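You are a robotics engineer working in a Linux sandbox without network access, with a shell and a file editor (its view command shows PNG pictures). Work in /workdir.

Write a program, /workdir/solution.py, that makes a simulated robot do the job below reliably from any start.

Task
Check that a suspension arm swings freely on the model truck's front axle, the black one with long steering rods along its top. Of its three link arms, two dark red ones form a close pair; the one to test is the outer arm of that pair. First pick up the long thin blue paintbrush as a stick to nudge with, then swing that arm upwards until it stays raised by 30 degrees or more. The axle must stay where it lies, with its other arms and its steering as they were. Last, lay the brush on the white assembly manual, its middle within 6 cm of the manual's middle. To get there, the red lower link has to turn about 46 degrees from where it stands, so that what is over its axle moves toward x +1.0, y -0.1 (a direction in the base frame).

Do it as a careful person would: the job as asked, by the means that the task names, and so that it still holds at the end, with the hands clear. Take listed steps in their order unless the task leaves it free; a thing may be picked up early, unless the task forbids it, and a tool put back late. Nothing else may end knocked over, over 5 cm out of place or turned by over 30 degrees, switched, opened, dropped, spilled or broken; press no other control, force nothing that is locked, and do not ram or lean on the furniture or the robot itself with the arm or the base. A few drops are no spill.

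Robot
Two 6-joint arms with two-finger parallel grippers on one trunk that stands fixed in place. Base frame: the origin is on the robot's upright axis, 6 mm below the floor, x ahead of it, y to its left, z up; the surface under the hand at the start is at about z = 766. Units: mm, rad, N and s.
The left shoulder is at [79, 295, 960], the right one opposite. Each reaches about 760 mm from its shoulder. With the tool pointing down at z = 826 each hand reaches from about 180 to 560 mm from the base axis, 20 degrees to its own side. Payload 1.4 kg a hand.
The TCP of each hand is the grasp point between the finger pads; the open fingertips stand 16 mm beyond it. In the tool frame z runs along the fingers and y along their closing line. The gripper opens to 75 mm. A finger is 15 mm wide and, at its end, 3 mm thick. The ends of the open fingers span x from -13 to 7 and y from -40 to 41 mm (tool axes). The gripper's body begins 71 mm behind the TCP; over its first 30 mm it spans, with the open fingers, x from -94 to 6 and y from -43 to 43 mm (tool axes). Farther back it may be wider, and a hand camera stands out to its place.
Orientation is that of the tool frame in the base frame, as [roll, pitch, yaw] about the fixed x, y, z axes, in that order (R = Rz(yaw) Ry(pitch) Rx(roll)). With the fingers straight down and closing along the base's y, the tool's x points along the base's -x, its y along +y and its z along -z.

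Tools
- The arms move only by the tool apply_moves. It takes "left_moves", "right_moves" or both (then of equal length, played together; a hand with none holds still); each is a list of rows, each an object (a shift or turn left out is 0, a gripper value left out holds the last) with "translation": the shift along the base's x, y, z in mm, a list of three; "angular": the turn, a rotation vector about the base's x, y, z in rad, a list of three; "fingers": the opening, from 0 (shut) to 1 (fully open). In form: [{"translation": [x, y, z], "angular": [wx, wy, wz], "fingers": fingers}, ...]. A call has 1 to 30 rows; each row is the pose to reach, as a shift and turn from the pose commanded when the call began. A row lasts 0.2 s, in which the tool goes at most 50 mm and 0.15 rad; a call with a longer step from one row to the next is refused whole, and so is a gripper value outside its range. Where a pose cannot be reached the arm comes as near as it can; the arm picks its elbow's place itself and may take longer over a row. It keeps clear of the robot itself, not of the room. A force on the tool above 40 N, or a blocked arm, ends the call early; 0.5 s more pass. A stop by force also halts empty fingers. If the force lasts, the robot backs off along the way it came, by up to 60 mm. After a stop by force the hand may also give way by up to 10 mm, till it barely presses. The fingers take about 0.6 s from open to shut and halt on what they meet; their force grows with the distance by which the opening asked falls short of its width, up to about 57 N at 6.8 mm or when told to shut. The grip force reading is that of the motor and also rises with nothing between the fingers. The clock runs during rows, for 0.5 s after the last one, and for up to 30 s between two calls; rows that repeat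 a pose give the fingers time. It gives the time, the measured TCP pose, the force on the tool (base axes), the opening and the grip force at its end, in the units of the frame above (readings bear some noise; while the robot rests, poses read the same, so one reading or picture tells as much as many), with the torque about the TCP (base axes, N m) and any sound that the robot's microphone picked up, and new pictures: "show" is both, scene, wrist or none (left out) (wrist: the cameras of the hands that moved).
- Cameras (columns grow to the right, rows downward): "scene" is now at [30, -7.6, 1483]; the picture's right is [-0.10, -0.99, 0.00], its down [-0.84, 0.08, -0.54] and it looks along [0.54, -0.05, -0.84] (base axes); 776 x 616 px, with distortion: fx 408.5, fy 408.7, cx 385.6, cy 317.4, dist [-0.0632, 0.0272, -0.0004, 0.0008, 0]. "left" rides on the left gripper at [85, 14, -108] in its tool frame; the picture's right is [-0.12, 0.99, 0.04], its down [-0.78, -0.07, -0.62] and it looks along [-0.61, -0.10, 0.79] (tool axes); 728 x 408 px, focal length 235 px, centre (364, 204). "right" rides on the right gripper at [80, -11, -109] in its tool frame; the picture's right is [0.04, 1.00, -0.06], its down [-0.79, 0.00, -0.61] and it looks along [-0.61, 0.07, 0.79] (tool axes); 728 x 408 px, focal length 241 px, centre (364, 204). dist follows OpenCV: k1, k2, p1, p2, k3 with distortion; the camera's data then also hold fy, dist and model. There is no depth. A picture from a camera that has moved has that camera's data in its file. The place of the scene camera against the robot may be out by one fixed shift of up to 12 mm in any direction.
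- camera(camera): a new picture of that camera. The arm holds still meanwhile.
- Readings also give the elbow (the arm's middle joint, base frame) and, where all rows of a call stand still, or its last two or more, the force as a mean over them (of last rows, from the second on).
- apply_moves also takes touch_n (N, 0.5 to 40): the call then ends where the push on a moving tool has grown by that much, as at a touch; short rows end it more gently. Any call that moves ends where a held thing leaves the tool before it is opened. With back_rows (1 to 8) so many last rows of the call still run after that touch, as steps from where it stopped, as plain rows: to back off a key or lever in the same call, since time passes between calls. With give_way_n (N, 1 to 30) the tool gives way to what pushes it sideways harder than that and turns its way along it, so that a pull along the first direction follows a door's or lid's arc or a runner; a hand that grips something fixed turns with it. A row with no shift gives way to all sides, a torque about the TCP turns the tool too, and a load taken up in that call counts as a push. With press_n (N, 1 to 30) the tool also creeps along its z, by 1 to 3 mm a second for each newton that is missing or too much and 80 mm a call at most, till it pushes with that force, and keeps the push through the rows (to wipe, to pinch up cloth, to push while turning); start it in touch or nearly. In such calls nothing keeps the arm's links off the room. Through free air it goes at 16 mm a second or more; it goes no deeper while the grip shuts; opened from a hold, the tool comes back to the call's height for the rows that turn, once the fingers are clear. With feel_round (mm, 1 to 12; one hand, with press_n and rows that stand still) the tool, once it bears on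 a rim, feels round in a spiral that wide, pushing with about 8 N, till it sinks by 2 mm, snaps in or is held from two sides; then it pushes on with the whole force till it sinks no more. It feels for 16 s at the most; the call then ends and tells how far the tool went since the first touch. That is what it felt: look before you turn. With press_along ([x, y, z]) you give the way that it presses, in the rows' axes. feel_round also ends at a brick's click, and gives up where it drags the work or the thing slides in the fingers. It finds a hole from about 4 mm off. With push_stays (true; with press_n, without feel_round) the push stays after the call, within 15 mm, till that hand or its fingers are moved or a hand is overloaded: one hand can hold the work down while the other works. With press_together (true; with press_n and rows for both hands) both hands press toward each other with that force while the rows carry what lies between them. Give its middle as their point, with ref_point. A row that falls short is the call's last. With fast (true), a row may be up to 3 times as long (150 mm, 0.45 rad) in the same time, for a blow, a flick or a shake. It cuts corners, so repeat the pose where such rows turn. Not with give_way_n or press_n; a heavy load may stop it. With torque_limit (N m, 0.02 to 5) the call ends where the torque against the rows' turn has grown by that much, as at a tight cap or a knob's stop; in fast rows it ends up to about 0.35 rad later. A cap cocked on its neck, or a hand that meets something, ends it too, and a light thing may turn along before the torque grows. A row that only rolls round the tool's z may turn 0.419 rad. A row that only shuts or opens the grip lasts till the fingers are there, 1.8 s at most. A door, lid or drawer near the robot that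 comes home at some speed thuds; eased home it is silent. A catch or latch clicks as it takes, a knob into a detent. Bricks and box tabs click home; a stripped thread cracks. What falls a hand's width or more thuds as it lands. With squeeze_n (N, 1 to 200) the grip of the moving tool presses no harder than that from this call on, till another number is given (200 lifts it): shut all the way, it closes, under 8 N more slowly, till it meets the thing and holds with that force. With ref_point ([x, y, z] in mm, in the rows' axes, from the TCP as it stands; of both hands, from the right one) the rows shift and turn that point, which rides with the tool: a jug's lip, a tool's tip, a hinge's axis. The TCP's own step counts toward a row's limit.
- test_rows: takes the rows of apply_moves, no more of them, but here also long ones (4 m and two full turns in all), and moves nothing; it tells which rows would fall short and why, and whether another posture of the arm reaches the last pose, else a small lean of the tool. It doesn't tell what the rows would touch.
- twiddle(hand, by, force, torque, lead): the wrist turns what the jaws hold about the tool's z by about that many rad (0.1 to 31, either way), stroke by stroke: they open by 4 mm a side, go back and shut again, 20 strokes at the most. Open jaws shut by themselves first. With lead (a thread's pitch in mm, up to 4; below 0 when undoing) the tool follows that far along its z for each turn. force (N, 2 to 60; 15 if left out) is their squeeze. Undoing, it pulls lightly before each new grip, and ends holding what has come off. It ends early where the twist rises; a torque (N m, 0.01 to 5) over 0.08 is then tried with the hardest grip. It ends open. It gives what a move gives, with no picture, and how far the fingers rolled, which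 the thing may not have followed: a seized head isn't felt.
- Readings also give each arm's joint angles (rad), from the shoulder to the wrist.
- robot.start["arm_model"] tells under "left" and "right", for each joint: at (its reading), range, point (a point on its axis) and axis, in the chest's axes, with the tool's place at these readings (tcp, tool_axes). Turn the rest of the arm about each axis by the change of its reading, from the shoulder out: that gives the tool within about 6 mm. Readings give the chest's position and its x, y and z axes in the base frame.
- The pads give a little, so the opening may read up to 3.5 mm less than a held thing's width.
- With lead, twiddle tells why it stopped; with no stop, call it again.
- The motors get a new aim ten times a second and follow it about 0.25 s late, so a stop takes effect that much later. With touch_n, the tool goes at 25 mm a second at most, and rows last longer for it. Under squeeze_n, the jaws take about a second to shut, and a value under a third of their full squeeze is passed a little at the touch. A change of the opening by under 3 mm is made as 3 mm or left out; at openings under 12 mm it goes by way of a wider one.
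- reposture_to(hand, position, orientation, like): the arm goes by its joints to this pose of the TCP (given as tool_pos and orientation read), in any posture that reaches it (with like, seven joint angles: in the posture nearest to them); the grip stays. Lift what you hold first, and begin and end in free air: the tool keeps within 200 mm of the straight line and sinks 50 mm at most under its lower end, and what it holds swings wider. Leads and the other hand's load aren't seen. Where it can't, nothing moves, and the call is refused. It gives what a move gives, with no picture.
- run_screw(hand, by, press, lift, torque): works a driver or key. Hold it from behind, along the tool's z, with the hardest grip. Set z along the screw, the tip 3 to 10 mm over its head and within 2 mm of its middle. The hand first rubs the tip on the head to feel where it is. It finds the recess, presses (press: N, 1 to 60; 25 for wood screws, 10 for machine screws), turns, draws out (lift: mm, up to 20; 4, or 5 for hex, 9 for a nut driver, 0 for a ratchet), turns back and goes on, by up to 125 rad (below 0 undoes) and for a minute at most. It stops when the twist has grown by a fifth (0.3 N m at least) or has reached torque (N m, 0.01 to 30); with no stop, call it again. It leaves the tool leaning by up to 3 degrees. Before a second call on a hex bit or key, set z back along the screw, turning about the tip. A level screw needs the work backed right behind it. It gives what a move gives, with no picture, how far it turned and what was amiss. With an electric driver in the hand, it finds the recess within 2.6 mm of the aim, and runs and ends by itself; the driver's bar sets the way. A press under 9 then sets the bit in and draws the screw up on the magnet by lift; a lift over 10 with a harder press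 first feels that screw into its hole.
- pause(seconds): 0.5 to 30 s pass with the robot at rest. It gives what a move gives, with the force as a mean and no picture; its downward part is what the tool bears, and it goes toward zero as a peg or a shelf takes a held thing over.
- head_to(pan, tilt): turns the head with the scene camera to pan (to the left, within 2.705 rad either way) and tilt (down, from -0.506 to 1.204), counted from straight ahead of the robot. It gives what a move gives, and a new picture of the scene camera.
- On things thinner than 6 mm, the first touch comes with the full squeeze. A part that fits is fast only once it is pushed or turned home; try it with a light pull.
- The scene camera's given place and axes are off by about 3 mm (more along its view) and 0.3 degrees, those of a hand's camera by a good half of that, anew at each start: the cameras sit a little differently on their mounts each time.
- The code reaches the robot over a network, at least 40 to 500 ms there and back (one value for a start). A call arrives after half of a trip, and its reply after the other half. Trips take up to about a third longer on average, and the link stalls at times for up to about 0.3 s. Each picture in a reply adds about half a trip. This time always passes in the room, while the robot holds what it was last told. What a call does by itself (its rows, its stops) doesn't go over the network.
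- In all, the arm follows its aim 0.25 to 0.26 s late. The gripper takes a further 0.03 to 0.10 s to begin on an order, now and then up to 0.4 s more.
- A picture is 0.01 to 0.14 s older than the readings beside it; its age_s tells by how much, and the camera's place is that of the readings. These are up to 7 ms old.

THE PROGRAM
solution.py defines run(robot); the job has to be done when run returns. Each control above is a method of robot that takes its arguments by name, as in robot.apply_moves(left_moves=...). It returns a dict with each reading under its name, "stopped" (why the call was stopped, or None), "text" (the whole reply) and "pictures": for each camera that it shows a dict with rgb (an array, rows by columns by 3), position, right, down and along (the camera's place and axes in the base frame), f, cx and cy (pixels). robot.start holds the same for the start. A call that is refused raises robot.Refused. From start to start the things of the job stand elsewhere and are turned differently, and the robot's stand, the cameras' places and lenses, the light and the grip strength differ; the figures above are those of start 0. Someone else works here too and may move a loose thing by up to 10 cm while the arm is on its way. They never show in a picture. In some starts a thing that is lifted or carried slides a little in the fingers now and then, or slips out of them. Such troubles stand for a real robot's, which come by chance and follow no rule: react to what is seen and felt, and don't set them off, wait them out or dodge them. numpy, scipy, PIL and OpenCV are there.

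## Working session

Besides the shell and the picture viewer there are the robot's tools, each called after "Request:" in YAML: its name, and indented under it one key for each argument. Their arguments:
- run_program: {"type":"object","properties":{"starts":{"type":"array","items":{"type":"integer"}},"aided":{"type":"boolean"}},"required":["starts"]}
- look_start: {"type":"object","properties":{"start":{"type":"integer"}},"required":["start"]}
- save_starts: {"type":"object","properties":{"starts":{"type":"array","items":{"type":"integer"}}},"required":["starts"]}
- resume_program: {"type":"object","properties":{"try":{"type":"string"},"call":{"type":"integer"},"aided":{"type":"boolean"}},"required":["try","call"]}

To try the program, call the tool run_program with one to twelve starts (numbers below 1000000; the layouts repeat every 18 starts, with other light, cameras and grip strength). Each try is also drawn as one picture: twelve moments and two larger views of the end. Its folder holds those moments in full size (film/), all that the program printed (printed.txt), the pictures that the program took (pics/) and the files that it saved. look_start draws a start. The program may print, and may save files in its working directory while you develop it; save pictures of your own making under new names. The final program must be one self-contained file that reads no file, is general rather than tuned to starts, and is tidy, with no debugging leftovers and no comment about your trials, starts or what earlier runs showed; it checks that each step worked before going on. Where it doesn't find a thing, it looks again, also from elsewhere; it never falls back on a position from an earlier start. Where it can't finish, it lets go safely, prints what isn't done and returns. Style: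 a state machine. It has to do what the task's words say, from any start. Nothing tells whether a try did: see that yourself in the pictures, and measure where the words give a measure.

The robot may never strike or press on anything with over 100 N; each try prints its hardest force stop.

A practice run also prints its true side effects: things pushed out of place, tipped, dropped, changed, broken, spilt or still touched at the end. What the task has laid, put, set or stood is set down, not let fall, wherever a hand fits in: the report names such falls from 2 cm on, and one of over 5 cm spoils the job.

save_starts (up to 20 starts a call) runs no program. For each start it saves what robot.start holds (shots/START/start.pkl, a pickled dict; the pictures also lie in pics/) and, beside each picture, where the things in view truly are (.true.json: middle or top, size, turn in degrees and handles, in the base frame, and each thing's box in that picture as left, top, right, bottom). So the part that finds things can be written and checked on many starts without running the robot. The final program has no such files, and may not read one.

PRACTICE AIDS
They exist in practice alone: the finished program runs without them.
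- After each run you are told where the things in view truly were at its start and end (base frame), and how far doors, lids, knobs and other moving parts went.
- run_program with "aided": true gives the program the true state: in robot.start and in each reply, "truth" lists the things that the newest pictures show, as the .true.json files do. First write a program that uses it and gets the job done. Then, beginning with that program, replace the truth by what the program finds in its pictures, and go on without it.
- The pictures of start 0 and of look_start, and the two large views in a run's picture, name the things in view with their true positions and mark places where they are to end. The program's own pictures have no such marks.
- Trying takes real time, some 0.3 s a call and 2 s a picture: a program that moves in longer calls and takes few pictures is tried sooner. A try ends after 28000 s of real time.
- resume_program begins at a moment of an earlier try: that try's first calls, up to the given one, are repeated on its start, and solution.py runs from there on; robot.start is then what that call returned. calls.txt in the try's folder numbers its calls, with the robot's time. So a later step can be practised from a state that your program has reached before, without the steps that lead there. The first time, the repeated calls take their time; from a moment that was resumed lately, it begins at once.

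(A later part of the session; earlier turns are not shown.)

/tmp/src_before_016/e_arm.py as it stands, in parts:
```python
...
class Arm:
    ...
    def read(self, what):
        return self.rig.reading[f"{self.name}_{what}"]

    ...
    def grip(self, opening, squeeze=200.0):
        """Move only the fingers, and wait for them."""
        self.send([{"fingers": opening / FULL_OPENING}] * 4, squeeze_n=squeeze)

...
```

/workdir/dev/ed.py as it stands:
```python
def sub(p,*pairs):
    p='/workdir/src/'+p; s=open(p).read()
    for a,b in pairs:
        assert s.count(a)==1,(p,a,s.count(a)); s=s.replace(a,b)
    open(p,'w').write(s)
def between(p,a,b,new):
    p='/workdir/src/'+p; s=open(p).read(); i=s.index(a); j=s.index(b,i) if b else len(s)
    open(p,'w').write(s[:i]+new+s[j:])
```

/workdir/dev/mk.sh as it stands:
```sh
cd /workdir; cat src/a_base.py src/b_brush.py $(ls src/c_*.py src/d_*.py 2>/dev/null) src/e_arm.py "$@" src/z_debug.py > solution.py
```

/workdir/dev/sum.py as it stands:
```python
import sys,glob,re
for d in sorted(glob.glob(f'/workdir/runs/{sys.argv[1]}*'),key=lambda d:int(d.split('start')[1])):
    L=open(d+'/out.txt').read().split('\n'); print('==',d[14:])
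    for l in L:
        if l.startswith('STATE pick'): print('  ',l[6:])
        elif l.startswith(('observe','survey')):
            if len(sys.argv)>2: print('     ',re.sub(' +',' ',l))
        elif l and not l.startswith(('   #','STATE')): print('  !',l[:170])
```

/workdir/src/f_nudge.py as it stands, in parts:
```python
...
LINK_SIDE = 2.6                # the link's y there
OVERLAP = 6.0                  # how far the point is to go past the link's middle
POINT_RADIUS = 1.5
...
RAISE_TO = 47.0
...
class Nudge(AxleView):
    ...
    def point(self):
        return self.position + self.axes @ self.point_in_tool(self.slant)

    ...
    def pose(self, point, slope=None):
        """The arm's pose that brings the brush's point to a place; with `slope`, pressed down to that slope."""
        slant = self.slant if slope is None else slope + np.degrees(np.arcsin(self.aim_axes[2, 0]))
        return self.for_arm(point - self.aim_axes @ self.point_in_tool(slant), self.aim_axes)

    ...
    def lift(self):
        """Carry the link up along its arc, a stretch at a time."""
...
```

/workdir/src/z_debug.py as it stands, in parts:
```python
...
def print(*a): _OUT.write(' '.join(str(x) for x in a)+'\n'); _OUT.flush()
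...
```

```bash
cd /workdir && python dev/sum.py 016 v | cut -c1-170; for d in runs/016*; do echo $d; grep -o "L [-0-9.]* \[[^]]*\] [-0-9.]*" $d/out.txt | uniq | tr '\n' ';' ; echo; done
```

```text
== 016_start2
   pick_up left d60 True lean 20 0.0 stick brush [251.8 113.1 768.7] -111
      survey tip [-18. -61.8 88.6] slope 23 raised -0.0 out 62.2 TRUE tip [-15.4 -59.8 81.5] slope 24 raised 0.0
      observe tip [-55.9 -26.2 46.9] slope 52 raised -0.0 out 62.0 TRUE tip [-52.6 -24.7 45. ] slope 51 raised 0.0
      observe tip [-55. -2.5 20.4] slope 52 raised -0.0 out 62.2 TRUE tip [-53.4 -1.9 18.5] slope 52 raised 0.0
      observe tip [-53.1 19.7 1.6] slope 36 raised -0.0 out 62.2 TRUE tip [-51.7 19.6 1.5] slope 35 raised 0.0
      observe tip [-51.1 5. 1.5] slope 34 raised -0.0 out 62.2 TRUE tip [-49.9 5. 2. ] slope 33 raised 0.0
      observe tip [-51.7 -0.6 2.2] slope 33 raised -0.0 out 62.2 TRUE tip [-50.4 -0.3 1.5] slope 33 raised 0.0
      observe tip [-51.4 -2.2 14.7] slope 33 raised 12.2 out 62.2 TRUE tip [-48.5 -0.5 13.5] slope 33 raised 13.8
      observe tip [-45.7 -3.9 32. ] slope 33 raised 31.1 out 61.5 TRUE tip [-43.2 -0.8 28. ] slope 32 raised 32.8
      observe tip [-37. -2.7 38.1] slope 33 raised 43.3 out 61.7 TRUE tip [-34.5 -0.2 34. ] slope 33 raised 44.4
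      survey tip [-25. -66.4 112.7] slope 2 raised 44.4 out 61.7 TRUE tip [-21.7 -66. 95.5] slope 5 raised 44.4
   pick_up right d118 False lean 0 0  brush [290.2  10.3 762.6] -82
  ! Done: the arm stays raised by 45 degrees, and the brush lies 6 mm from the manual's middle.
== 016_start7
   pick_up left d45 False lean 0 -10  brush [186.1  50.9 768.7] 112
   pick_up left d83 True lean 20 0.0 stick brush [285.9 136.7 765.5] -88
      survey tip [-17.5 -44.8 87.7] slope 27 raised 0.1 out 85.7 TRUE tip [-10.7 -39.9 71.5] slope 34 raised 0.0
      observe tip [-58.3 -13.7 54.6] slope 45 raised 0.1 out 84.2 TRUE tip [-54.6 -4.8 41.5] slope 52 raised 0.0
      observe tip [-59.8 1.1 23.1] slope 43 raised 0.1 out 84.0 TRUE tip [-55.1 8.1 10.5] slope 50 raised 0.0
      observe tip [-51.9 13.8 2.4] slope 25 raised 0.1 out 84.0 TRUE tip [-52. 13.1 -0.5] slope 22 raised 0.0
      observe tip [-52.8 7.1 1.6] slope 23 raised 0.1 out 84.0 TRUE tip [-53.2 5.6 -0.5] slope 20 raised 0.0
      observe tip [-52.2 5.4 1.7] slope 22 raised 0.1 out 84.0 TRUE tip [-53.2 4.5 0. ] slope 20 raised 0.0
      observe tip [-51.4 -2.6 1.4] slope 21 raised 0.1 out 86.3 TRUE tip [-51.8 -1.9 0.5] slope 19 raised 0.5
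      observe tip [-55.2 -4.4 6.3] slope 21 raised 7.4 out 86.0 TRUE tip [-55.3 -3.6 6. ] slope 17 raised 8.0
      observe tip [-51.6 -3.3 18.2] slope 21 raised 21.7 out 85.7 TRUE tip [-51.3 -3.3 18. ] slope 17 raised 22.3
      observe tip [-46.9 -1. 29.2] slope 21 raised 34.4 out 86.0 TRUE tip [-44.5 -2.3 29.5] slope 18 raised 35.5
      observe tip [-42.5 -2. 34.3] slope 21 raised 42.5 out 85.7 TRUE tip [-40.5 -3.1 33. ] slope 18 raised 43.4
      observe tip [-39.6 -2.5 39.5] slope 21 raised 49.3 out 85.7 TRUE tip [-36.6 -3.3 37.5] slope 18 raised 50.2
      survey tip [-27.1 -51.9 125.8] slope 5 raised 49.9 out 85.7 TRUE tip [-23.5 -53.1 119. ] slope 4 raised 50.2
   pick_up right d118 False lean 0 0  brush [295.2  32.8 759.6] -77
  ! Done: the arm stays raised by 50 degrees, and the brush lies 20 mm from the manual's middle.
== 016_start13
   pick_up left d118 False lean 15 0  brush [240.7 -36.3 768.7] -163
   pick_up left d71 True lean 20 0.0 stick brush [288.7 145.  770.5] -91
      survey tip [-16.1 -56.3 75.2] slope 24 raised -0.2 out 73.5 TRUE tip [-14.7 -55.3 74.5] slope 26 raised 0.0
      observe tip [-54.9 -18.5 55.1] slope 43 raised -0.2 out 73.0 TRUE tip [-52.8 -19. 56.5] slope 44 raised 0.0
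      observe tip [-55.6 -0.1 22.4] slope 43 raised -0.2 out 73.2 TRUE tip [-52.7 -1. 24.5] slope 44 raised 0.0
      observe tip [-52.1 16.5 2.1] slope 25 raised -0.2 out 73.5 TRUE tip [-51.2 17.3 2. ] slope 27 raised 0.0
      observe tip [-51.9 6.2 1.6] slope 23 raised -0.2 out 73.5 TRUE tip [-48.9 6. 2. ] slope 24 raised 0.0
      observe tip [-51.1 1. 1.7] slope 22 raised -0.2 out 73.5 TRUE tip [-48.7 0.7 1.5] slope 24 raised 0.0
      observe tip [-50.6 -3. 1.8] slope 21 raised -0.2 out 73.5 TRUE tip [-48.5 -3.1 1.5] slope 23 raised 0.2
      observe tip [-53.5 -1.4 11.2] slope 22 raised 9.3 out 73.0 TRUE tip [-52.4 -1.5 11. ] slope 23 raised 9.8
      observe tip [-49. -3.2 24.1] slope 21 raised 24.4 out 73.0 TRUE tip [-45.5 -3.1 23.5] slope 23 raised 25.5
      observe tip [-41.8 -3.1 36.2] slope 22 raised 40.1 out 73.3 TRUE tip [-39.4 -2.6 34. ] slope 23 raised 40.8
      observe tip [-37.4 -3. 39.6] slope 22 raised 46.7 out 73.5 TRUE tip [-34.6 -2.3 37.5] slope 23 raised 47.4
      survey tip [-21.3 -70.8 110.5] slope 1 raised 47.1 out 73.5 TRUE tip [-19.9 -68.9 104. ] slope 4 raised 47.4
   pick_up right d118 False lean 0 0  brush [295.7   8.1 766.7] -82
  ! Done: the arm stays raised by 47 degrees, and the brush lies 19 mm from the manual's middle.
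== 016_start14
   pick_up left d81 True lean 14 0.0 stick brush [241.5 -82.2 768.7] -99
      survey tip [-30.9 -55.2 87. ] slope 23 raised -0.1 out 88.3 TRUE tip [-31.9 -53.5 94. ] slope 17 raised 0.0
      observe tip [-69.3 -11.9 54.6] slope 43 raised -0.1 out 87.3 TRUE tip [-69.5 -15. 63. ] slope 36 raised 0.0
      observe tip [-61.9 1.7 19.9] slope 42 raised -0.1 out 87.2 TRUE tip [-62.6 -2.3 29. ] slope 36 raised 0.0
      observe tip [-51.9 14.1 3.1] slope 25 raised -0.1 out 86.2 TRUE tip [-49.3 15.5 1.5] slope 26 raised 0.0
      observe tip [-52.1 9.7 1.7] slope 22 raised -0.1 out 86.2 TRUE tip [-50.4 10.2 1.5] slope 22 raised 0.0
      observe tip [-51.1 5.5 1.7] slope 22 raised -0.1 out 86.2 TRUE tip [-48.9 5.4 1.5] slope 22 raised 0.0
      observe tip [-50. -0.8 1.9] slope 22 raised -0.1 out 86.2 TRUE tip [-47.6 0.3 1. ] slope 22 raised 0.0
      observe tip [-54.5 -1.5 11.3] slope 21 raised 8.9 out 86.2 TRUE tip [-50.7 -0.3 10. ] slope 21 raised 10.2
      observe tip [-49.3 -0.6 24.9] slope 21 raised 25.5 out 85.5 TRUE tip [-46.6 0.1 23.5] slope 22 raised 27.1
      observe tip [-39.7 -0.7 37.2] slope 21 raised 45.3 out 85.5 TRUE tip [-35.8 -1.6 34. ] slope 22 raised 47.3
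      survey tip [-37.7 -53.7 128.2] slope 1 raised 47.4 out 85.5 TRUE tip [-35.5 -55.3 120.5] slope 4 raised 47.3
   pick_up right d118 False lean 0 0  brush [299.7  22.9 764.9] -79
  ! Done: the arm stays raised by 47 degrees, and the brush lies 8 mm from the manual's middle.
runs/016_start13
L -0.8 [518.0, 244.0, 772.0] 0.05;L -0.6 [518.0, 244.0, 772.0] 0.05;L 9.0 [518.0, 244.0, 772.0] 0.04;L 24.4 [517.0, 243.0, 772.0] 0.03;L 40.0 [517.0, 243.0, 772.0] 0.03;L 46.6 [517.0, 243.0, 772.0] 0.03;
runs/016_start14
L -0.8 [549.0, 259.0, 764.0] 0.09;L 9.4 [548.0, 259.0, 764.0] 0.07;L 26.3 [548.0, 258.0, 764.0] 0.07;L 46.5 [548.0, 258.0, 764.0] 0.06;
runs/016_start2
L -0.8 [475.0, 330.0, 764.0] -0.1;L 13.0 [474.0, 329.0, 764.0] -0.12;L 32.0 [473.0, 328.0, 764.0] -0.14;L 43.6 [473.0, 328.0, 764.0] -0.14;
runs/016_start7
L -0.8 [544.0, 275.0, 759.0] 0.09;L -0.3 [544.0, 275.0, 759.0] 0.09;L 7.2 [544.0, 275.0, 759.0] 0.08;L 21.5 [544.0, 275.0, 759.0] 0.08;L 34.7 [543.0, 275.0, 759.0] 0.08;L 42.6 [543.0, 275.0, 759.0] 0.08;L 49.4 [543.0, 275.0, 759.0] 0.08;
```

```bash
cd /workdir && cat > /tmp/e.py <<'E'
exec(open('/workdir/dev/ed.py').read())
between('f_nudge.py','    def lift(self):','            if self.raised > RAISE_TO - 4:','''    def lift(self):
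        """Carry the link up along its arc, a stretch at a time."""
        start, (x, y, _) = self.raised, self.point
        lever, y = -x / np.cos(np.radians(start)), min(y, LINK_SIDE - 0.75 * OVERLAP)

        def under_link(angle):
            return self.pose((-lever * np.cos(np.radians(max(angle, start))), y,
                              POINT_RADIUS + lever * np.sin(np.radians(angle))))

        self.arm.grip(0)
        for _ in range(8):
            angle = np.degrees(np.arcsin(np.clip((self.point[2] - POINT_RADIUS) / lever, 0.0, 0.9)))
''')
E
python /tmp/e.py; bash dev/mk.sh src/f_nudge.py src/g_job.py
cat > dev/drift.py <<'E'
import sys,glob,re,numpy as np
for p in sys.argv[1:]:
  for d in sorted(glob.glob(f'/workdir/runs/{p}*'),key=lambda d:int(d.split('start')[1])):
    m=re.findall(r"L ([-0-9.]+) \[([^]]*)\] ([-0-9.]+)",open(d+'/out.txt').read())
    if not m: continue
    a,b=m[0],m[-1]; f=lambda s:np.array(eval(s))
    print(d[14:],'layout',int(d.split('start')[1])%18,'link',b[0],'drift',f(b[1])-f(a[1]),'%.1f deg'%np.degrees(float(a[2])-float(b[2])))
E
```

```text
(no output)
```

Request:
run_program:
  starts: [72,73,75,76,77,78,83]
  aided: true

```text
start 72: the program ran to its end; ended at 189 s after 101 calls; force stops 0; side effects: none; picture: runs/017_start72/film.png
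truly, at the start (base frame, mm): grease brush middle [238.0, -121.0, 771.0], turned -77.0 degrees; red lower link middle [503.0, 267.0, 774.0], turned to -0.8 degrees (shut 0.0, open 53.0); assembly manual middle [487.0, -194.0, 769.0], turned -97.0 degrees; link bracket middle [495.0, -39.0, 771.0], turned 5.0 degrees; manual page middle [487.0, -194.0, 772.0], its own corners [[362.0, -71.0, 773.0], [336.0, -284.0, 772.0], [612.0, -317.0, 772.0], [638.0, -104.0, 773.0]], 100% lying open; front lower link middle [503.0, 205.0, 781.0], turned to -0.6 degrees (shut 0.0, open 45.0); red upper link middle [505.0, 241.0, 784.0], turned to -0.6 degrees (shut 0.0, open 55.0); loop strap length middle [557.0, 3.0, 823.0], turned to -0.0 degrees (shut 0.0, open 75.0); loop strap length middle [555.0, 8.0, 818.0], turned to -0.0 degrees (shut 0.0, open 75.0); loop strap length middle [553.0, 11.0, 809.0], turned to -0.1 degrees (shut 0.0, open 75.0); drag link middle [569.0, 197.0, 815.0], turned to 0.4 degrees (shut 0.0, open -70.0); loop strap length middle [552.0, 12.0, 798.0], turned to -0.1 degrees (shut 0.0, open 75.0); loop strap length middle [551.0, 11.0, 786.0], turned to -0.0 degrees (shut 0.0, open 75.0); servo lead middle [520.0, 65.0, 771.0]; tie rod middle [574.0, 216.0, 810.0], turned to -0.0 degrees (shut 0.0, open 33.0); left steering knuckle middle [559.0, 132.0, 787.0], turned to 0.0 degrees (shut 0.0, open 32.0)
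truly, at the end (base frame, mm): grease brush middle [507.0, -210.0, 777.0], turned 175.0 degrees; red lower link middle [522.0, 265.0, 813.0], turned to 49.0 degrees (shut 0.0, open 53.0); assembly manual middle [487.0, -194.0, 769.0], turned -97.0 degrees; radio switch middle [390.0, -689.0, 952.0], turned to -24.0 degrees (shut -24.0, open 24.0); radio transmitter middle [409.0, -701.0, 874.0], turned -66.0 degrees; receiver box middle [464.0, -559.0, 792.0], turned -69.0 degrees; steering wheel middle [381.0, -744.0, 913.0], turned to -0.0 degrees (shut 0.0, open 35.0); servo horn middle [563.0, -476.0, 809.0], turned to 25.0 degrees (shut 0.0, open 90.0); spare servo middle [554.0, -476.0, 785.0], turned -36.0 degrees; red upper link middle [505.0, 241.0, 784.0], turned to -1.0 degrees (shut 0.0, open 55.0); right front stub shaft middle [577.0, 320.0, 783.0], turned to 0.0 degrees (shut 0.0, open 360.0); pack lead middle [566.0, -616.0, 770.0]; right steering knuckle middle [576.0, 303.0, 787.0], turned to 0.1 degrees (shut 0.0, open 32.0); tool case middle [607.0, 431.0, 776.0], turned -99.0 degrees; tool case lid middle [606.0, 428.0, 772.0], turned to 0.2 degrees (shut 0.0, open 100.0); teal pack's plug middle [586.0, -577.0, 770.0], turned -173.0 degrees
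truly, parts that move: red lower link turns from 0 (shut) to 53 (open) degrees: -0.8 at the start, -0.8 to 49 on the way, 49 at the end; front lower link turns from 0 (shut) to 45 (open) degrees: -0.6 at the start, -1 to -0.6 on the way, -1 at the end; red upper link turns from 0 (shut) to 55 (open) degrees: -0.6 at the start, -1 to -0.6 on the way, -1 at the end; loop strap length turns from 0 (shut) to 75 (open) degrees: -0 at the start, -0 to -0 on the way, -0 at the end; loop strap length turns from 0 (shut) to 75 (open) degrees: -0 at the start, -0 to -0 on the way, -0 at the end; loop strap length turns from 0 (shut) to 75 (open) degrees: -0.1 at the start, -0.1 to -0.1 on the way, -0.1 at the end; drag link turns from 0 (shut) to -70 (open) degrees: 0.4 at the start, 0.4 to 0.7 on the way, 0.7 at the end; loop strap length turns from 0 (shut) to 75 (open) degrees: -0.1 at the start, -0.1 to -0.1 on the way, -0.1 at the end

start 73: the program ran to its end; ended at 197 s after 104 calls; force stops 0; side effects: none; picture: runs/017_start73/film.png
truly, at the start (base frame, mm): grease brush middle [280.0, -164.0, 764.0], turned -98.0 degrees; red lower link middle [474.0, 226.0, 768.0], turned to -0.8 degrees (shut 0.0, open 53.0); assembly manual middle [418.0, -288.0, 762.0], turned 175.0 degrees; manual page middle [418.0, -288.0, 765.0], its own corners [[538.0, -159.0, 766.0], [324.0, -139.0, 765.0], [298.0, -416.0, 765.0], [512.0, -436.0, 766.0]], 100% lying open; red upper link middle [475.0, 200.0, 777.0], turned to -0.6 degrees (shut 0.0, open 55.0); front lower link middle [474.0, 164.0, 774.0], turned to -0.6 degrees (shut 0.0, open 45.0); link bracket middle [472.0, -25.0, 764.0], turned -65.0 degrees; drag link middle [540.0, 157.0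, 809.0], turned to 0.4 degrees (shut 0.0, open -70.0); tie rod middle [545.0, 175.0, 804.0], turned to -0.0 degrees (shut 0.0, open 33.0); front axle middle [533.0, 178.0, 777.0], turned 85.0 degrees; servo lead middle [513.0, 11.0, 764.0]; left steering knuckle middle [530.0, 92.0, 780.0], turned to 0.0 degrees (shut 0.0, open 32.0); right steering knuckle middle [546.0, 263.0, 780.0], turned to 0.0 degrees (shut 0.0, open 32.0); left front stub shaft middle [528.0, 75.0, 776.0], turned to 0.0 degrees (shut 0.0, open 360.0); right front stub shaft middle [547.0, 279.0, 776.0], turned to 0.0 degrees (shut 0.0, open 360.0); servo plug middle [520.0, 62.0, 763.0], turned 94.0 degrees
truly, at the end (base frame, mm): grease brush middle [424.0, -288.0, 770.0], turned -97.0 degrees; red lower link middle [489.0, 223.0, 804.0], turned to 45.2 degrees (shut 0.0, open 53.0); assembly manual middle [418.0, -288.0, 762.0], turned 175.0 degrees; steering wheel middle [355.0, -709.0, 906.0], turned to -0.0 degrees (shut 0.0, open 35.0); receiver switch middle [363.0, -648.0, 785.0], turned to -24.0 degrees (shut -24.0, open 24.0); receiver box middle [381.0, -625.0, 785.0], turned -83.0 degrees; servo horn middle [502.0, -535.0, 802.0], turned to 25.0 degrees (shut 0.0, open 90.0); radio switch middle [406.0, -730.0, 945.0], turned to -24.0 degrees (shut -24.0, open 24.0); bind button middle [395.0, -651.0, 778.0], slid to -0.0 (shut 0.0, open 2.0); spare servo middle [493.0, -536.0, 779.0], turned -34.0 degrees; manual page middle [418.0, -288.0, 765.0], its own corners [[538.0, -159.0, 766.0], [324.0, -139.0, 765.0], [298.0, -416.0, 765.0], [512.0, -436.0, 766.0]], 100% lying open; throttle trigger middle [365.0, -751.0, 862.0], turned to -0.0 degrees (shut 0.0, open 22.0); upper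 case spine middle [510.0, 518.0, 767.0], turned to 0.2 degrees (shut 0.0, open 100.0); radio transmitter middle [390.0, -746.0, 867.0], turned -170.0 degrees; bit handle middle [524.0, 489.0, 775.0], turned 107.0 degrees; tool case middle [528.0, 457.0, 768.0], turned -73.0 degrees
truly, parts that move: red lower link turns from 0 (shut) to 53 (open) degrees: -0.8 at the start, -0.8 to 45.2 on the way, 45.2 at the end; red upper link turns from 0 (shut) to 55 (open) degrees: -0.6 at the start, -0.9 to -0.6 on the way, -0.9 at the end; front lower link turns from 0 (shut) to 45 (open) degrees: -0.6 at the start, -0.9 to -0.6 on the way, -0.9 at the end; drag link turns from 0 (shut) to -70 (open) degrees: 0.4 at the start, 0.4 to 0.6 on the way, 0.6 at the end; tie rod turns from 0 (shut) to 33 (open) degrees: -0 at the start, -0.1 to -0 on the way, -0.1 at the end; left steering knuckle turns from 0 (shut) to 32 (open) degrees: 0 at the start, 0 to 0.1 on the way, 0.1 at the end; right steering knuckle turns from 0 (shut) to 32 (open) degrees: 0 at the start, 0 to 0.1 on the way, 0.1 at the end; left front stub shaft turns from 0 (shut) to 360 (open) degrees: 0 at the start, 0 to 0 on the way, 0 at the end

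start 75: the program ran to its end; ended at 517 s after 169 calls; force stops 0; side effects: none; picture: runs/017_start75/film.png
truly, at the start (base frame, mm): grease brush middle [226.0, 38.0, 767.0], turned 84.0 degrees; red lower link middle [461.0, 348.0, 770.0], turned to -0.8 degrees (shut 0.0, open 53.0); assembly manual middle [537.0, -153.0, 765.0], turned -172.0 degrees; link bracket middle [447.0, 56.0, 767.0], turned -49.0 degrees; servo lead middle [455.0, 144.0, 766.0]; loop strap length middle [514.0, 92.0, 818.0], turned to -0.0 degrees (shut 0.0, open 75.0); loop strap length middle [511.0, 97.0, 813.0], turned to -0.0 degrees (shut 0.0, open 75.0); loop strap length middle [508.0, 99.0, 804.0], turned to -0.1 degrees (shut 0.0, open 75.0); loop strap length middle [507.0, 99.0, 794.0], turned to -0.1 degrees (shut 0.0, open 75.0); loop strap length middle [507.0, 99.0, 782.0], turned to -0.0 degrees (shut 0.0, open 75.0); red upper link middle [465.0, 323.0, 779.0], turned to -0.6 degrees (shut 0.0, open 55.0); servo plug middle [451.0, 201.0, 766.0], turned -3.0 degrees; front lower link middle [467.0, 287.0, 777.0], turned to -0.6 degrees (shut 0.0, open 45.0); battery tray middle [517.0, 112.0, 785.0], turned -110.0 degrees; hook strap length middle [553.0, 81.0, 808.0], turned to -0.0 degrees (shut 0.0, open 75.0); hook strap length middle [560.0, 80.0, 825.0], turned to -0.0 degrees (shut 0.0, open 75.0)
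truly, at the end (base frame, mm): grease brush middle [159.0, 54.0, 767.0], turned 100.0 degrees; red lower link middle [461.0, 348.0, 770.0], turned to -0.8 degrees (shut 0.0, open 53.0); assembly manual middle [537.0, -153.0, 765.0], turned -172.0 degrees; steering wheel middle [488.0, -615.0, 909.0], turned to -0.0 degrees (shut 0.0, open 35.0); receiver box middle [488.0, -433.0, 788.0], turned -105.0 degrees; red upper link middle [465.0, 323.0, 779.0], turned to -0.6 degrees (shut 0.0, open 55.0); radio transmitter middle [533.0, -591.0, 869.0], turned -94.0 degrees; throttle trigger middle [531.0, -616.0, 864.0], turned to -0.0 degrees (shut 0.0, open 22.0); right steering knuckle middle [529.0, 393.0, 783.0], turned to 0.0 degrees (shut 0.0, open 32.0); front lower link middle [467.0, 287.0, 777.0], turned to -0.6 degrees (shut 0.0, open 45.0); tool case middle [554.0, 502.0, 772.0], turned -79.0 degrees; tool case lid middle [553.0, 499.0, 767.0], turned to 0.2 degrees (shut 0.0, open 100.0); bit handle middle [552.0, 539.0, 780.0], turned 101.0 degrees; upper case spine middle [541.0, 572.0, 770.0], turned to 0.2 degrees (shut 0.0, open 100.0); tie rod middle [537.0, 306.0, 806.0], turned to -0.0 degrees (shut 0.0, open 33.0); drag link middle [533.0, 287.0, 811.0], turned to 0.4 degrees (shut 0.0, open -70.0)
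truly, parts that move: red lower link turns from 0 (shut) to 53 (open) degrees: -0.8 at the start, -0.8 to -0.8 on the way, -0.8 at the end; loop strap length turns from 0 (shut) to 75 (open) degrees: -0 at the start, -0 to -0 on the way, -0 at the end; loop strap length turns from 0 (shut) to 75 (open) degrees: -0 at the start, -0 to -0 on the way, -0 at the end; loop strap length turns from 0 (shut) to 75 (open) degrees: -0.1 at the start, -0.1 to -0.1 on the way, -0.1 at the end; loop strap length turns from 0 (shut) to 75 (open) degrees: -0.1 at the start, -0.1 to -0.1 on the way, -0.1 at the end; loop strap length turns from 0 (shut) to 75 (open) degrees: -0 at the start, -0 to -0 on the way, -0 at the end; red upper link turns from 0 (shut) to 55 (open) degrees: -0.6 at the start, -0.6 to -0.6 on the way, -0.6 at the end; front lower link turns from 0 (shut) to 45 (open) degrees: -0.6 at the start, -0.6 to -0.6 on the way, -0.6 at the end

start 76: the program ran to its end; ended at 209 s after 104 calls; force stops 0; side effects: none; picture: runs/017_start76/film.png
truly, at the start (base frame, mm): grease brush middle [369.0, 27.0, 763.0], turned 116.0 degrees; red lower link middle [494.0, 192.0, 766.0], turned to -0.8 degrees (shut 0.0, open 53.0); assembly manual middle [472.0, -293.0, 761.0], turned 95.0 degrees; link bracket middle [472.0, -57.0, 763.0], turned -12.0 degrees; loop strap length middle [546.0, -72.0, 815.0], turned to -0.0 degrees (shut 0.0, open 75.0); loop strap length middle [545.0, -66.0, 809.0], turned to -0.0 degrees (shut 0.0, open 75.0); loop strap length middle [543.0, -64.0, 801.0], turned to -0.1 degrees (shut 0.0, open 75.0); loop strap length middle [541.0, -63.0, 790.0], turned to -0.1 degrees (shut 0.0, open 75.0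); servo lead middle [499.0, -8.0, 763.0]; red upper link middle [495.0, 167.0, 776.0], turned to -0.6 degrees (shut 0.0, open 55.0); front lower link middle [493.0, 130.0, 773.0], turned to -0.6 degrees (shut 0.0, open 45.0); loop strap length middle [541.0, -63.0, 778.0], turned to -0.0 degrees (shut 0.0, open 75.0); hook strap middle [594.0, -98.0, 836.0], turned to -0.0 degrees (shut 0.0, open 75.0); hook strap length middle [588.0, -96.0, 821.0], turned to -0.0 degrees (shut 0.0, open 75.0); hook strap length middle [581.0, -93.0, 804.0], turned to -0.0 degrees (shut 0.0, open 75.0); battery tray middle [554.0, -54.0, 781.0], turned -125.0 degrees
truly, at the end (base frame, mm): grease brush middle [472.0, -287.0, 769.0], turned -174.0 degrees; red lower link middle [508.0, 186.0, 803.0], turned to 46.3 degrees (shut 0.0, open 53.0); assembly manual middle [472.0, -293.0, 761.0], turned 95.0 degrees; radio switch middle [416.0, -755.0, 944.0], turned to -24.0 degrees (shut -24.0, open 24.0); upper case spine middle [517.0, 405.0, 766.0], turned to 0.2 degrees (shut 0.0, open 100.0); steering wheel middle [366.0, -779.0, 905.0], turned to -0.0 degrees (shut 0.0, open 35.0); manual page middle [472.0, -293.0, 764.0], its own corners [[620.0, -387.0, 765.0], [600.0, -173.0, 764.0], [323.0, -199.0, 764.0], [343.0, -413.0, 765.0]], 100% lying open; bit handle middle [542.0, 381.0, 776.0], turned 128.0 degrees; servo horn middle [579.0, -542.0, 801.0], turned to 25.0 degrees (shut 0.0, open 90.0); receiver box middle [490.0, -666.0, 784.0], turned -125.0 degrees; radio transmitter middle [417.0, -778.0, 866.0], turned -121.0 degrees; spare servo middle [570.0, -541.0, 777.0], turned -42.0 degrees; tool case middle [560.0, 349.0, 768.0], turned -52.0 degrees; throttle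 trigger middle [404.0, -799.0, 860.0], turned to -0.0 degrees (shut 0.0, open 22.0); tool case lid middle [561.0, 346.0, 764.0], turned to 0.2 degrees (shut 0.0, open 100.0); hex bit middle [578.0, 372.0, 772.0], turned 128.0 degrees
truly, parts that move: red lower link turns from 0 (shut) to 53 (open) degrees: -0.8 at the start, -0.8 to 46.3 on the way, 46.3 at the end; loop strap length turns from 0 (shut) to 75 (open) degrees: -0 at the start, -0 to -0 on the way, -0 at the end; loop strap length turns from 0 (shut) to 75 (open) degrees: -0 at the start, -0 to -0 on the way, -0 at the end; loop strap length turns from 0 (shut) to 75 (open) degrees: -0.1 at the start, -0.1 to -0.1 on the way, -0.1 at the end; loop strap length turns from 0 (shut) to 75 (open) degrees: -0.1 at the start, -0.1 to -0.1 on the way, -0.1 at the end; red upper link turns from 0 (shut) to 55 (open) degrees: -0.6 at the start, -1.1 to -0.6 on the way, -1.1 at the end; front lower link turns from 0 (shut) to 45 (open) degrees: -0.6 at the start, -1.1 to -0.6 on the way, -1.1 at the end; loop strap length turns from 0 (shut) to 75 (open) degrees: -0 at the start, -0 to -0 on the way, -0 at the end

start 77: the program ran to its end; ended at 139 s after 83 calls; force stops 0; side effects: none; picture: runs/017_start77/film.png
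truly, at the start (base frame, mm): grease brush middle [259.0, -84.0, 760.0], turned -127.0 degrees; red lower link middle [505.0, 258.0, 763.0], turned to -0.8 degrees (shut 0.0, open 53.0); assembly manual middle [534.0, -255.0, 758.0], turned 85.0 degrees; link bracket middle [467.0, -27.0, 760.0], turned -35.0 degrees; loop strap middle [519.0, -47.0, 801.0], turned to -0.0 degrees (shut 0.0, open 75.0); loop strap length middle [525.0, -37.0, 808.0], turned to -0.0 degrees (shut 0.0, open 75.0); loop strap length middle [530.0, -28.0, 812.0], turned to -0.0 degrees (shut 0.0, open 75.0); loop strap length middle [533.0, -21.0, 812.0], turned to -0.0 degrees (shut 0.0, open 75.0); loop strap length middle [535.0, -15.0, 807.0], turned to -0.0 degrees (shut 0.0, open 75.0); hook strap middle [557.0, -69.0, 834.0], turned to -0.0 degrees (shut 0.0, open 75.0); hook strap length middle [554.0, -64.0, 818.0], turned to -0.0 degrees (shut 0.0, open 75.0); hook strap length middle [550.0, -57.0, 801.0], turned to -0.0 degrees (shut 0.0, open 75.0); front lower link middle [503.0, 196.0, 770.0], turned to -0.6 degrees (shut 0.0, open 45.0); hook strap length middle [548.0, -53.0, 788.0], turned to -0.0 degrees (shut 0.0, open 75.0); red upper link middle [506.0, 232.0, 773.0], turned to -0.6 degrees (shut 0.0, open 55.0); battery tray middle [550.0, -10.0, 778.0], turned -160.0 degrees
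truly, at the end (base frame, mm): grease brush middle [551.0, -255.0, 765.0], turned 148.0 degrees; red lower link middle [517.0, 252.0, 799.0], turned to 44.3 degrees (shut 0.0, open 53.0); assembly manual middle [534.0, -255.0, 758.0], turned 85.0 degrees; radio switch middle [344.0, -675.0, 941.0], turned to -24.0 degrees (shut -24.0, open 24.0); steering wheel middle [316.0, -723.0, 902.0], turned to -0.0 degrees (shut 0.0, open 35.0); radio transmitter middle [357.0, -693.0, 863.0], turned -87.0 degrees; receiver box middle [441.0, -535.0, 781.0], turned -110.0 degrees; bind button middle [441.0, -565.0, 773.0], slid to -0.0 (shut 0.0, open 2.0); upper case spine middle [568.0, 559.0, 763.0], turned to 0.1 degrees (shut 0.0, open 100.0); bit handle middle [583.0, 530.0, 772.0], turned 108.0 degrees; tool case middle [589.0, 496.0, 765.0], turned -72.0 degrees; servo horn middle [610.0, -487.0, 798.0], turned to 25.0 degrees (shut 0.0, open 90.0); tool case lid middle [589.0, 493.0, 760.0], turned to 0.2 degrees (shut 0.0, open 100.0); spare servo middle [602.0, -483.0, 774.0], turned -65.0 degrees; pack lead middle [553.0, -626.0, 759.0]; teal pack's plug middle [573.0, -587.0, 759.0], turned -174.0 degrees
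truly, parts that move: red lower link turns from 0 (shut) to 53 (open) degrees: -0.8 at the start, -0.8 to 44.3 on the way, 44.3 at the end; loop strap turns from 0 (shut) to 75 (open) degrees: -0 at the start, -0 to -0 on the way, -0 at the end; loop strap length turns from 0 (shut) to 75 (open) degrees: -0 at the start, -0 to -0 on the way, -0 at the end; loop strap length turns from 0 (shut) to 75 (open) degrees: -0 at the start, -0 to -0 on the way, -0 at the end; loop strap length turns from 0 (shut) to 75 (open) degrees: -0 at the start, -0 to -0 on the way, -0 at the end; loop strap length turns from 0 (shut) to 75 (open) degrees: -0 at the start, -0 to -0 on the way, -0 at the end; hook strap turns from 0 (shut) to 75 (open) degrees: -0 at the start, -0 to -0 on the way, -0 at the end; hook strap length turns from 0 (shut) to 75 (open) degrees: -0 at the start, -0 to -0 on the way, -0 at the end

start 78: the program ran to its end; ended at 186 s after 97 calls; force stops 0; side effects: none; picture: runs/017_start78/film.png
truly, at the start (base frame, mm): grease brush middle [351.0, 73.0, 760.0], turned 26.0 degrees; red lower link middle [446.0, 369.0, 764.0], turned to -0.8 degrees (shut 0.0, open 53.0); assembly manual middle [582.0, -114.0, 758.0], turned -175.0 degrees; red upper link middle [453.0, 345.0, 773.0], turned to -0.6 degrees (shut 0.0, open 55.0); front lower link middle [459.0, 309.0, 770.0], turned to -0.6 degrees (shut 0.0, open 45.0); link bracket middle [492.0, 95.0, 761.0], turned 6.0 degrees; drag link middle [525.0, 316.0, 805.0], turned to 0.4 degrees (shut 0.0, open -70.0); servo plug middle [493.0, 234.0, 760.0], turned -9.0 degrees; tie rod middle [526.0, 335.0, 800.0], turned to -0.0 degrees (shut 0.0, open 33.0); servo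 lead middle [497.0, 176.0, 760.0]; front axle middle [514.0, 335.0, 774.0], turned 97.0 degrees; loop strap length middle [555.0, 123.0, 812.0], turned to -0.0 degrees (shut 0.0, open 75.0); loop strap length middle [552.0, 128.0, 807.0], turned to -0.0 degrees (shut 0.0, open 75.0); loop strap length middle [550.0, 130.0, 798.0], turned to -0.1 degrees (shut 0.0, open 75.0); loop strap length middle [548.0, 130.0, 788.0], turned to -0.1 degrees (shut 0.0, open 75.0); left steering knuckle middle [529.0, 250.0, 777.0], turned to 0.0 degrees (shut 0.0, open 32.0)
truly, at the end (base frame, mm): grease brush middle [599.0, -123.0, 765.0], turned -68.0 degrees; red lower link middle [466.0, 371.0, 803.0], turned to 50.2 degrees (shut 0.0, open 53.0); assembly manual middle [582.0, -114.0, 758.0], turned -175.0 degrees; steering wheel middle [489.0, -591.0, 903.0], turned to -0.0 degrees (shut 0.0, open 35.0); radio switch middle [544.0, -589.0, 942.0], turned to -24.0 degrees (shut -24.0, open 24.0); red upper link middle [453.0, 344.0, 773.0], turned to -1.0 degrees (shut 0.0, open 55.0); right front stub shaft middle [505.0, 437.0, 773.0], turned to 0.0 degrees (shut 0.0, open 360.0); right steering knuckle middle [508.0, 420.0, 777.0], turned to 0.1 degrees (shut 0.0, open 32.0); radio transmitter middle [536.0, -610.0, 863.0], turned -144.0 degrees; front lower link middle [459.0, 308.0, 770.0], turned to -1.0 degrees (shut 0.0, open 45.0); tool case middle [497.0, 602.0, 765.0], turned -94.0 degrees; tool case lid middle [496.0, 600.0, 761.0], turned to 0.2 degrees (shut 0.0, open 100.0); hex bit middle [521.0, 549.0, 769.0], turned 86.0 degrees; tie rod middle [526.0, 335.0, 800.0], turned to -0.1 degrees (shut 0.0, open 33.0); hex bit middle [521.0, 560.0, 769.0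], turned 86.0 degrees; hex bit middle [520.0, 572.0, 769.0], turned 86.0 degrees
truly, parts that move: red lower link turns from 0 (shut) to 53 (open) degrees: -0.8 at the start, -0.8 to 50.2 on the way, 50.2 at the end; red upper link turns from 0 (shut) to 55 (open) degrees: -0.6 at the start, -1 to -0.6 on the way, -1 at the end; front lower link turns from 0 (shut) to 45 (open) degrees: -0.6 at the start, -1 to -0.6 on the way, -1 at the end; drag link turns from 0 (shut) to -70 (open) degrees: 0.4 at the start, 0.4 to 0.7 on the way, 0.7 at the end; tie rod turns from 0 (shut) to 33 (open) degrees: -0 at the start, -0.1 to -0 on the way, -0.1 at the end; loop strap length turns from 0 (shut) to 75 (open) degrees: -0 at the start, -0 to -0 on the way, -0 at the end; loop strap length turns from 0 (shut) to 75 (open) degrees: -0 at the start, -0 to -0 on the way, -0 at the end; loop strap length turns from 0 (shut) to 75 (open) degrees: -0.1 at the start, -0.1 to -0.1 on the way, -0.1 at the end

start 83: the program ran to its end; ended at 195 s after 97 calls; force stops 0; side effects: none; picture: runs/017_start83/film.png
truly, at the start (base frame, mm): grease brush middle [342.0, -108.0, 773.0], turned -123.0 degrees; red lower link middle [460.0, 284.0, 776.0], turned to -1.1 degrees (shut 0.0, open 53.0); assembly manual middle [581.0, -216.0, 771.0], turned 95.0 degrees; loop strap length middle [512.0, 62.0, 813.0], turned to -0.7 degrees (shut 0.0, open 75.0); loop strap length middle [509.0, 64.0, 803.0], turned to -1.3 degrees (shut 0.0, open 75.0); red upper link middle [465.0, 259.0, 786.0], turned to -0.8 degrees (shut 0.0, open 55.0); hook strap middle [560.0, 21.0, 843.0], turned to -0.0 degrees (shut 0.0, open 75.0); hook strap length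 middle [554.0, 25.0, 828.0], turned to -0.0 degrees (shut 0.0, open 75.0); link bracket middle [546.0, -54.0, 774.0], turned -76.0 degrees; loop strap length middle [507.0, 64.0, 791.0], turned to -0.8 degrees (shut 0.0, open 75.0); hook strap length middle [546.0, 29.0, 812.0], turned to -0.1 degrees (shut 0.0, open 75.0); front lower link middle [469.0, 222.0, 783.0], turned to -0.8 degrees (shut 0.0, open 45.0); hook strap length middle [541.0, 33.0, 799.0], turned to -0.1 degrees (shut 0.0, open 75.0); servo lead middle [467.0, 107.0, 776.0]; servo plug middle [454.0, 162.0, 773.0], turned 24.0 degrees; drag link middle [534.0, 227.0, 817.0], turned to 0.3 degrees (shut 0.0, open -70.0)
truly, at the end (base frame, mm): grease brush middle [590.0, -216.0, 778.0], turned 128.0 degrees; red lower link middle [477.0, 285.0, 814.0], turned to 46.1 degrees (shut 0.0, open 53.0); assembly manual middle [581.0, -216.0, 771.0], turned 95.0 degrees; upper case spine middle [498.0, 563.0, 776.0], turned to 0.1 degrees (shut 0.0, open 100.0); bit handle middle [513.0, 532.0, 786.0], turned 108.0 degrees; tool case middle [519.0, 497.0, 778.0], turned -72.0 degrees; bind button middle [516.0, -545.0, 787.0], slid to -0.0 (shut 0.0, open 2.0); tool case lid middle [519.0, 494.0, 774.0], turned to 0.2 degrees (shut 0.0, open 100.0); receiver box middle [520.0, -516.0, 794.0], turned -119.0 degrees; hex bit middle [544.0, 512.0, 782.0], turned 108.0 degrees; hex bit middle [547.0, 501.0, 782.0], turned 108.0 degrees; right front stub shaft middle [523.0, 348.0, 785.0], turned to 0.0 degrees (shut 0.0, open 360.0); hex bit middle [551.0, 490.0, 782.0], turned 108.0 degrees; radio switch middle [558.0, -666.0, 955.0], turned to -24.0 degrees (shut -24.0, open 24.0); hex bit middle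 [553.0, 478.0, 782.0], turned 108.0 degrees; right steering knuckle middle [525.0, 332.0, 789.0], turned to 1.8 degrees (shut 0.0, open 32.0)
truly, parts that move: red lower link turns from 0 (shut) to 53 (open) degrees: -1.1 at the start, -1.1 to 46.1 on the way, 46.1 at the end; loop strap length turns from 0 (shut) to 75 (open) degrees: -0.7 at the start, -1.1 to -0.7 on the way, -1.1 at the end; loop strap length turns from 0 (shut) to 75 (open) degrees: -1.3 at the start, -1.3 to -1.3 on the way, -1.3 at the end; red upper link turns from 0 (shut) to 55 (open) degrees: -0.8 at the start, -1.1 to -0.8 on the way, -1.1 at the end; hook strap turns from 0 (shut) to 75 (open) degrees: -0 at the start, -0.1 to -0 on the way, -0.1 at the end; hook strap length turns from 0 (shut) to 75 (open) degrees: -0 at the start, -0 to -0 on the way, -0 at the end; loop strap length turns from 0 (shut) to 75 (open) degrees: -0.8 at the start, -1.2 to -0.8 on the way, -1.2 at the end; hook strap length turns from 0 (shut) to 75 (open) degrees: -0.1 at the start, -0.5 to -0.1 on the way, -0.5 at the end
```

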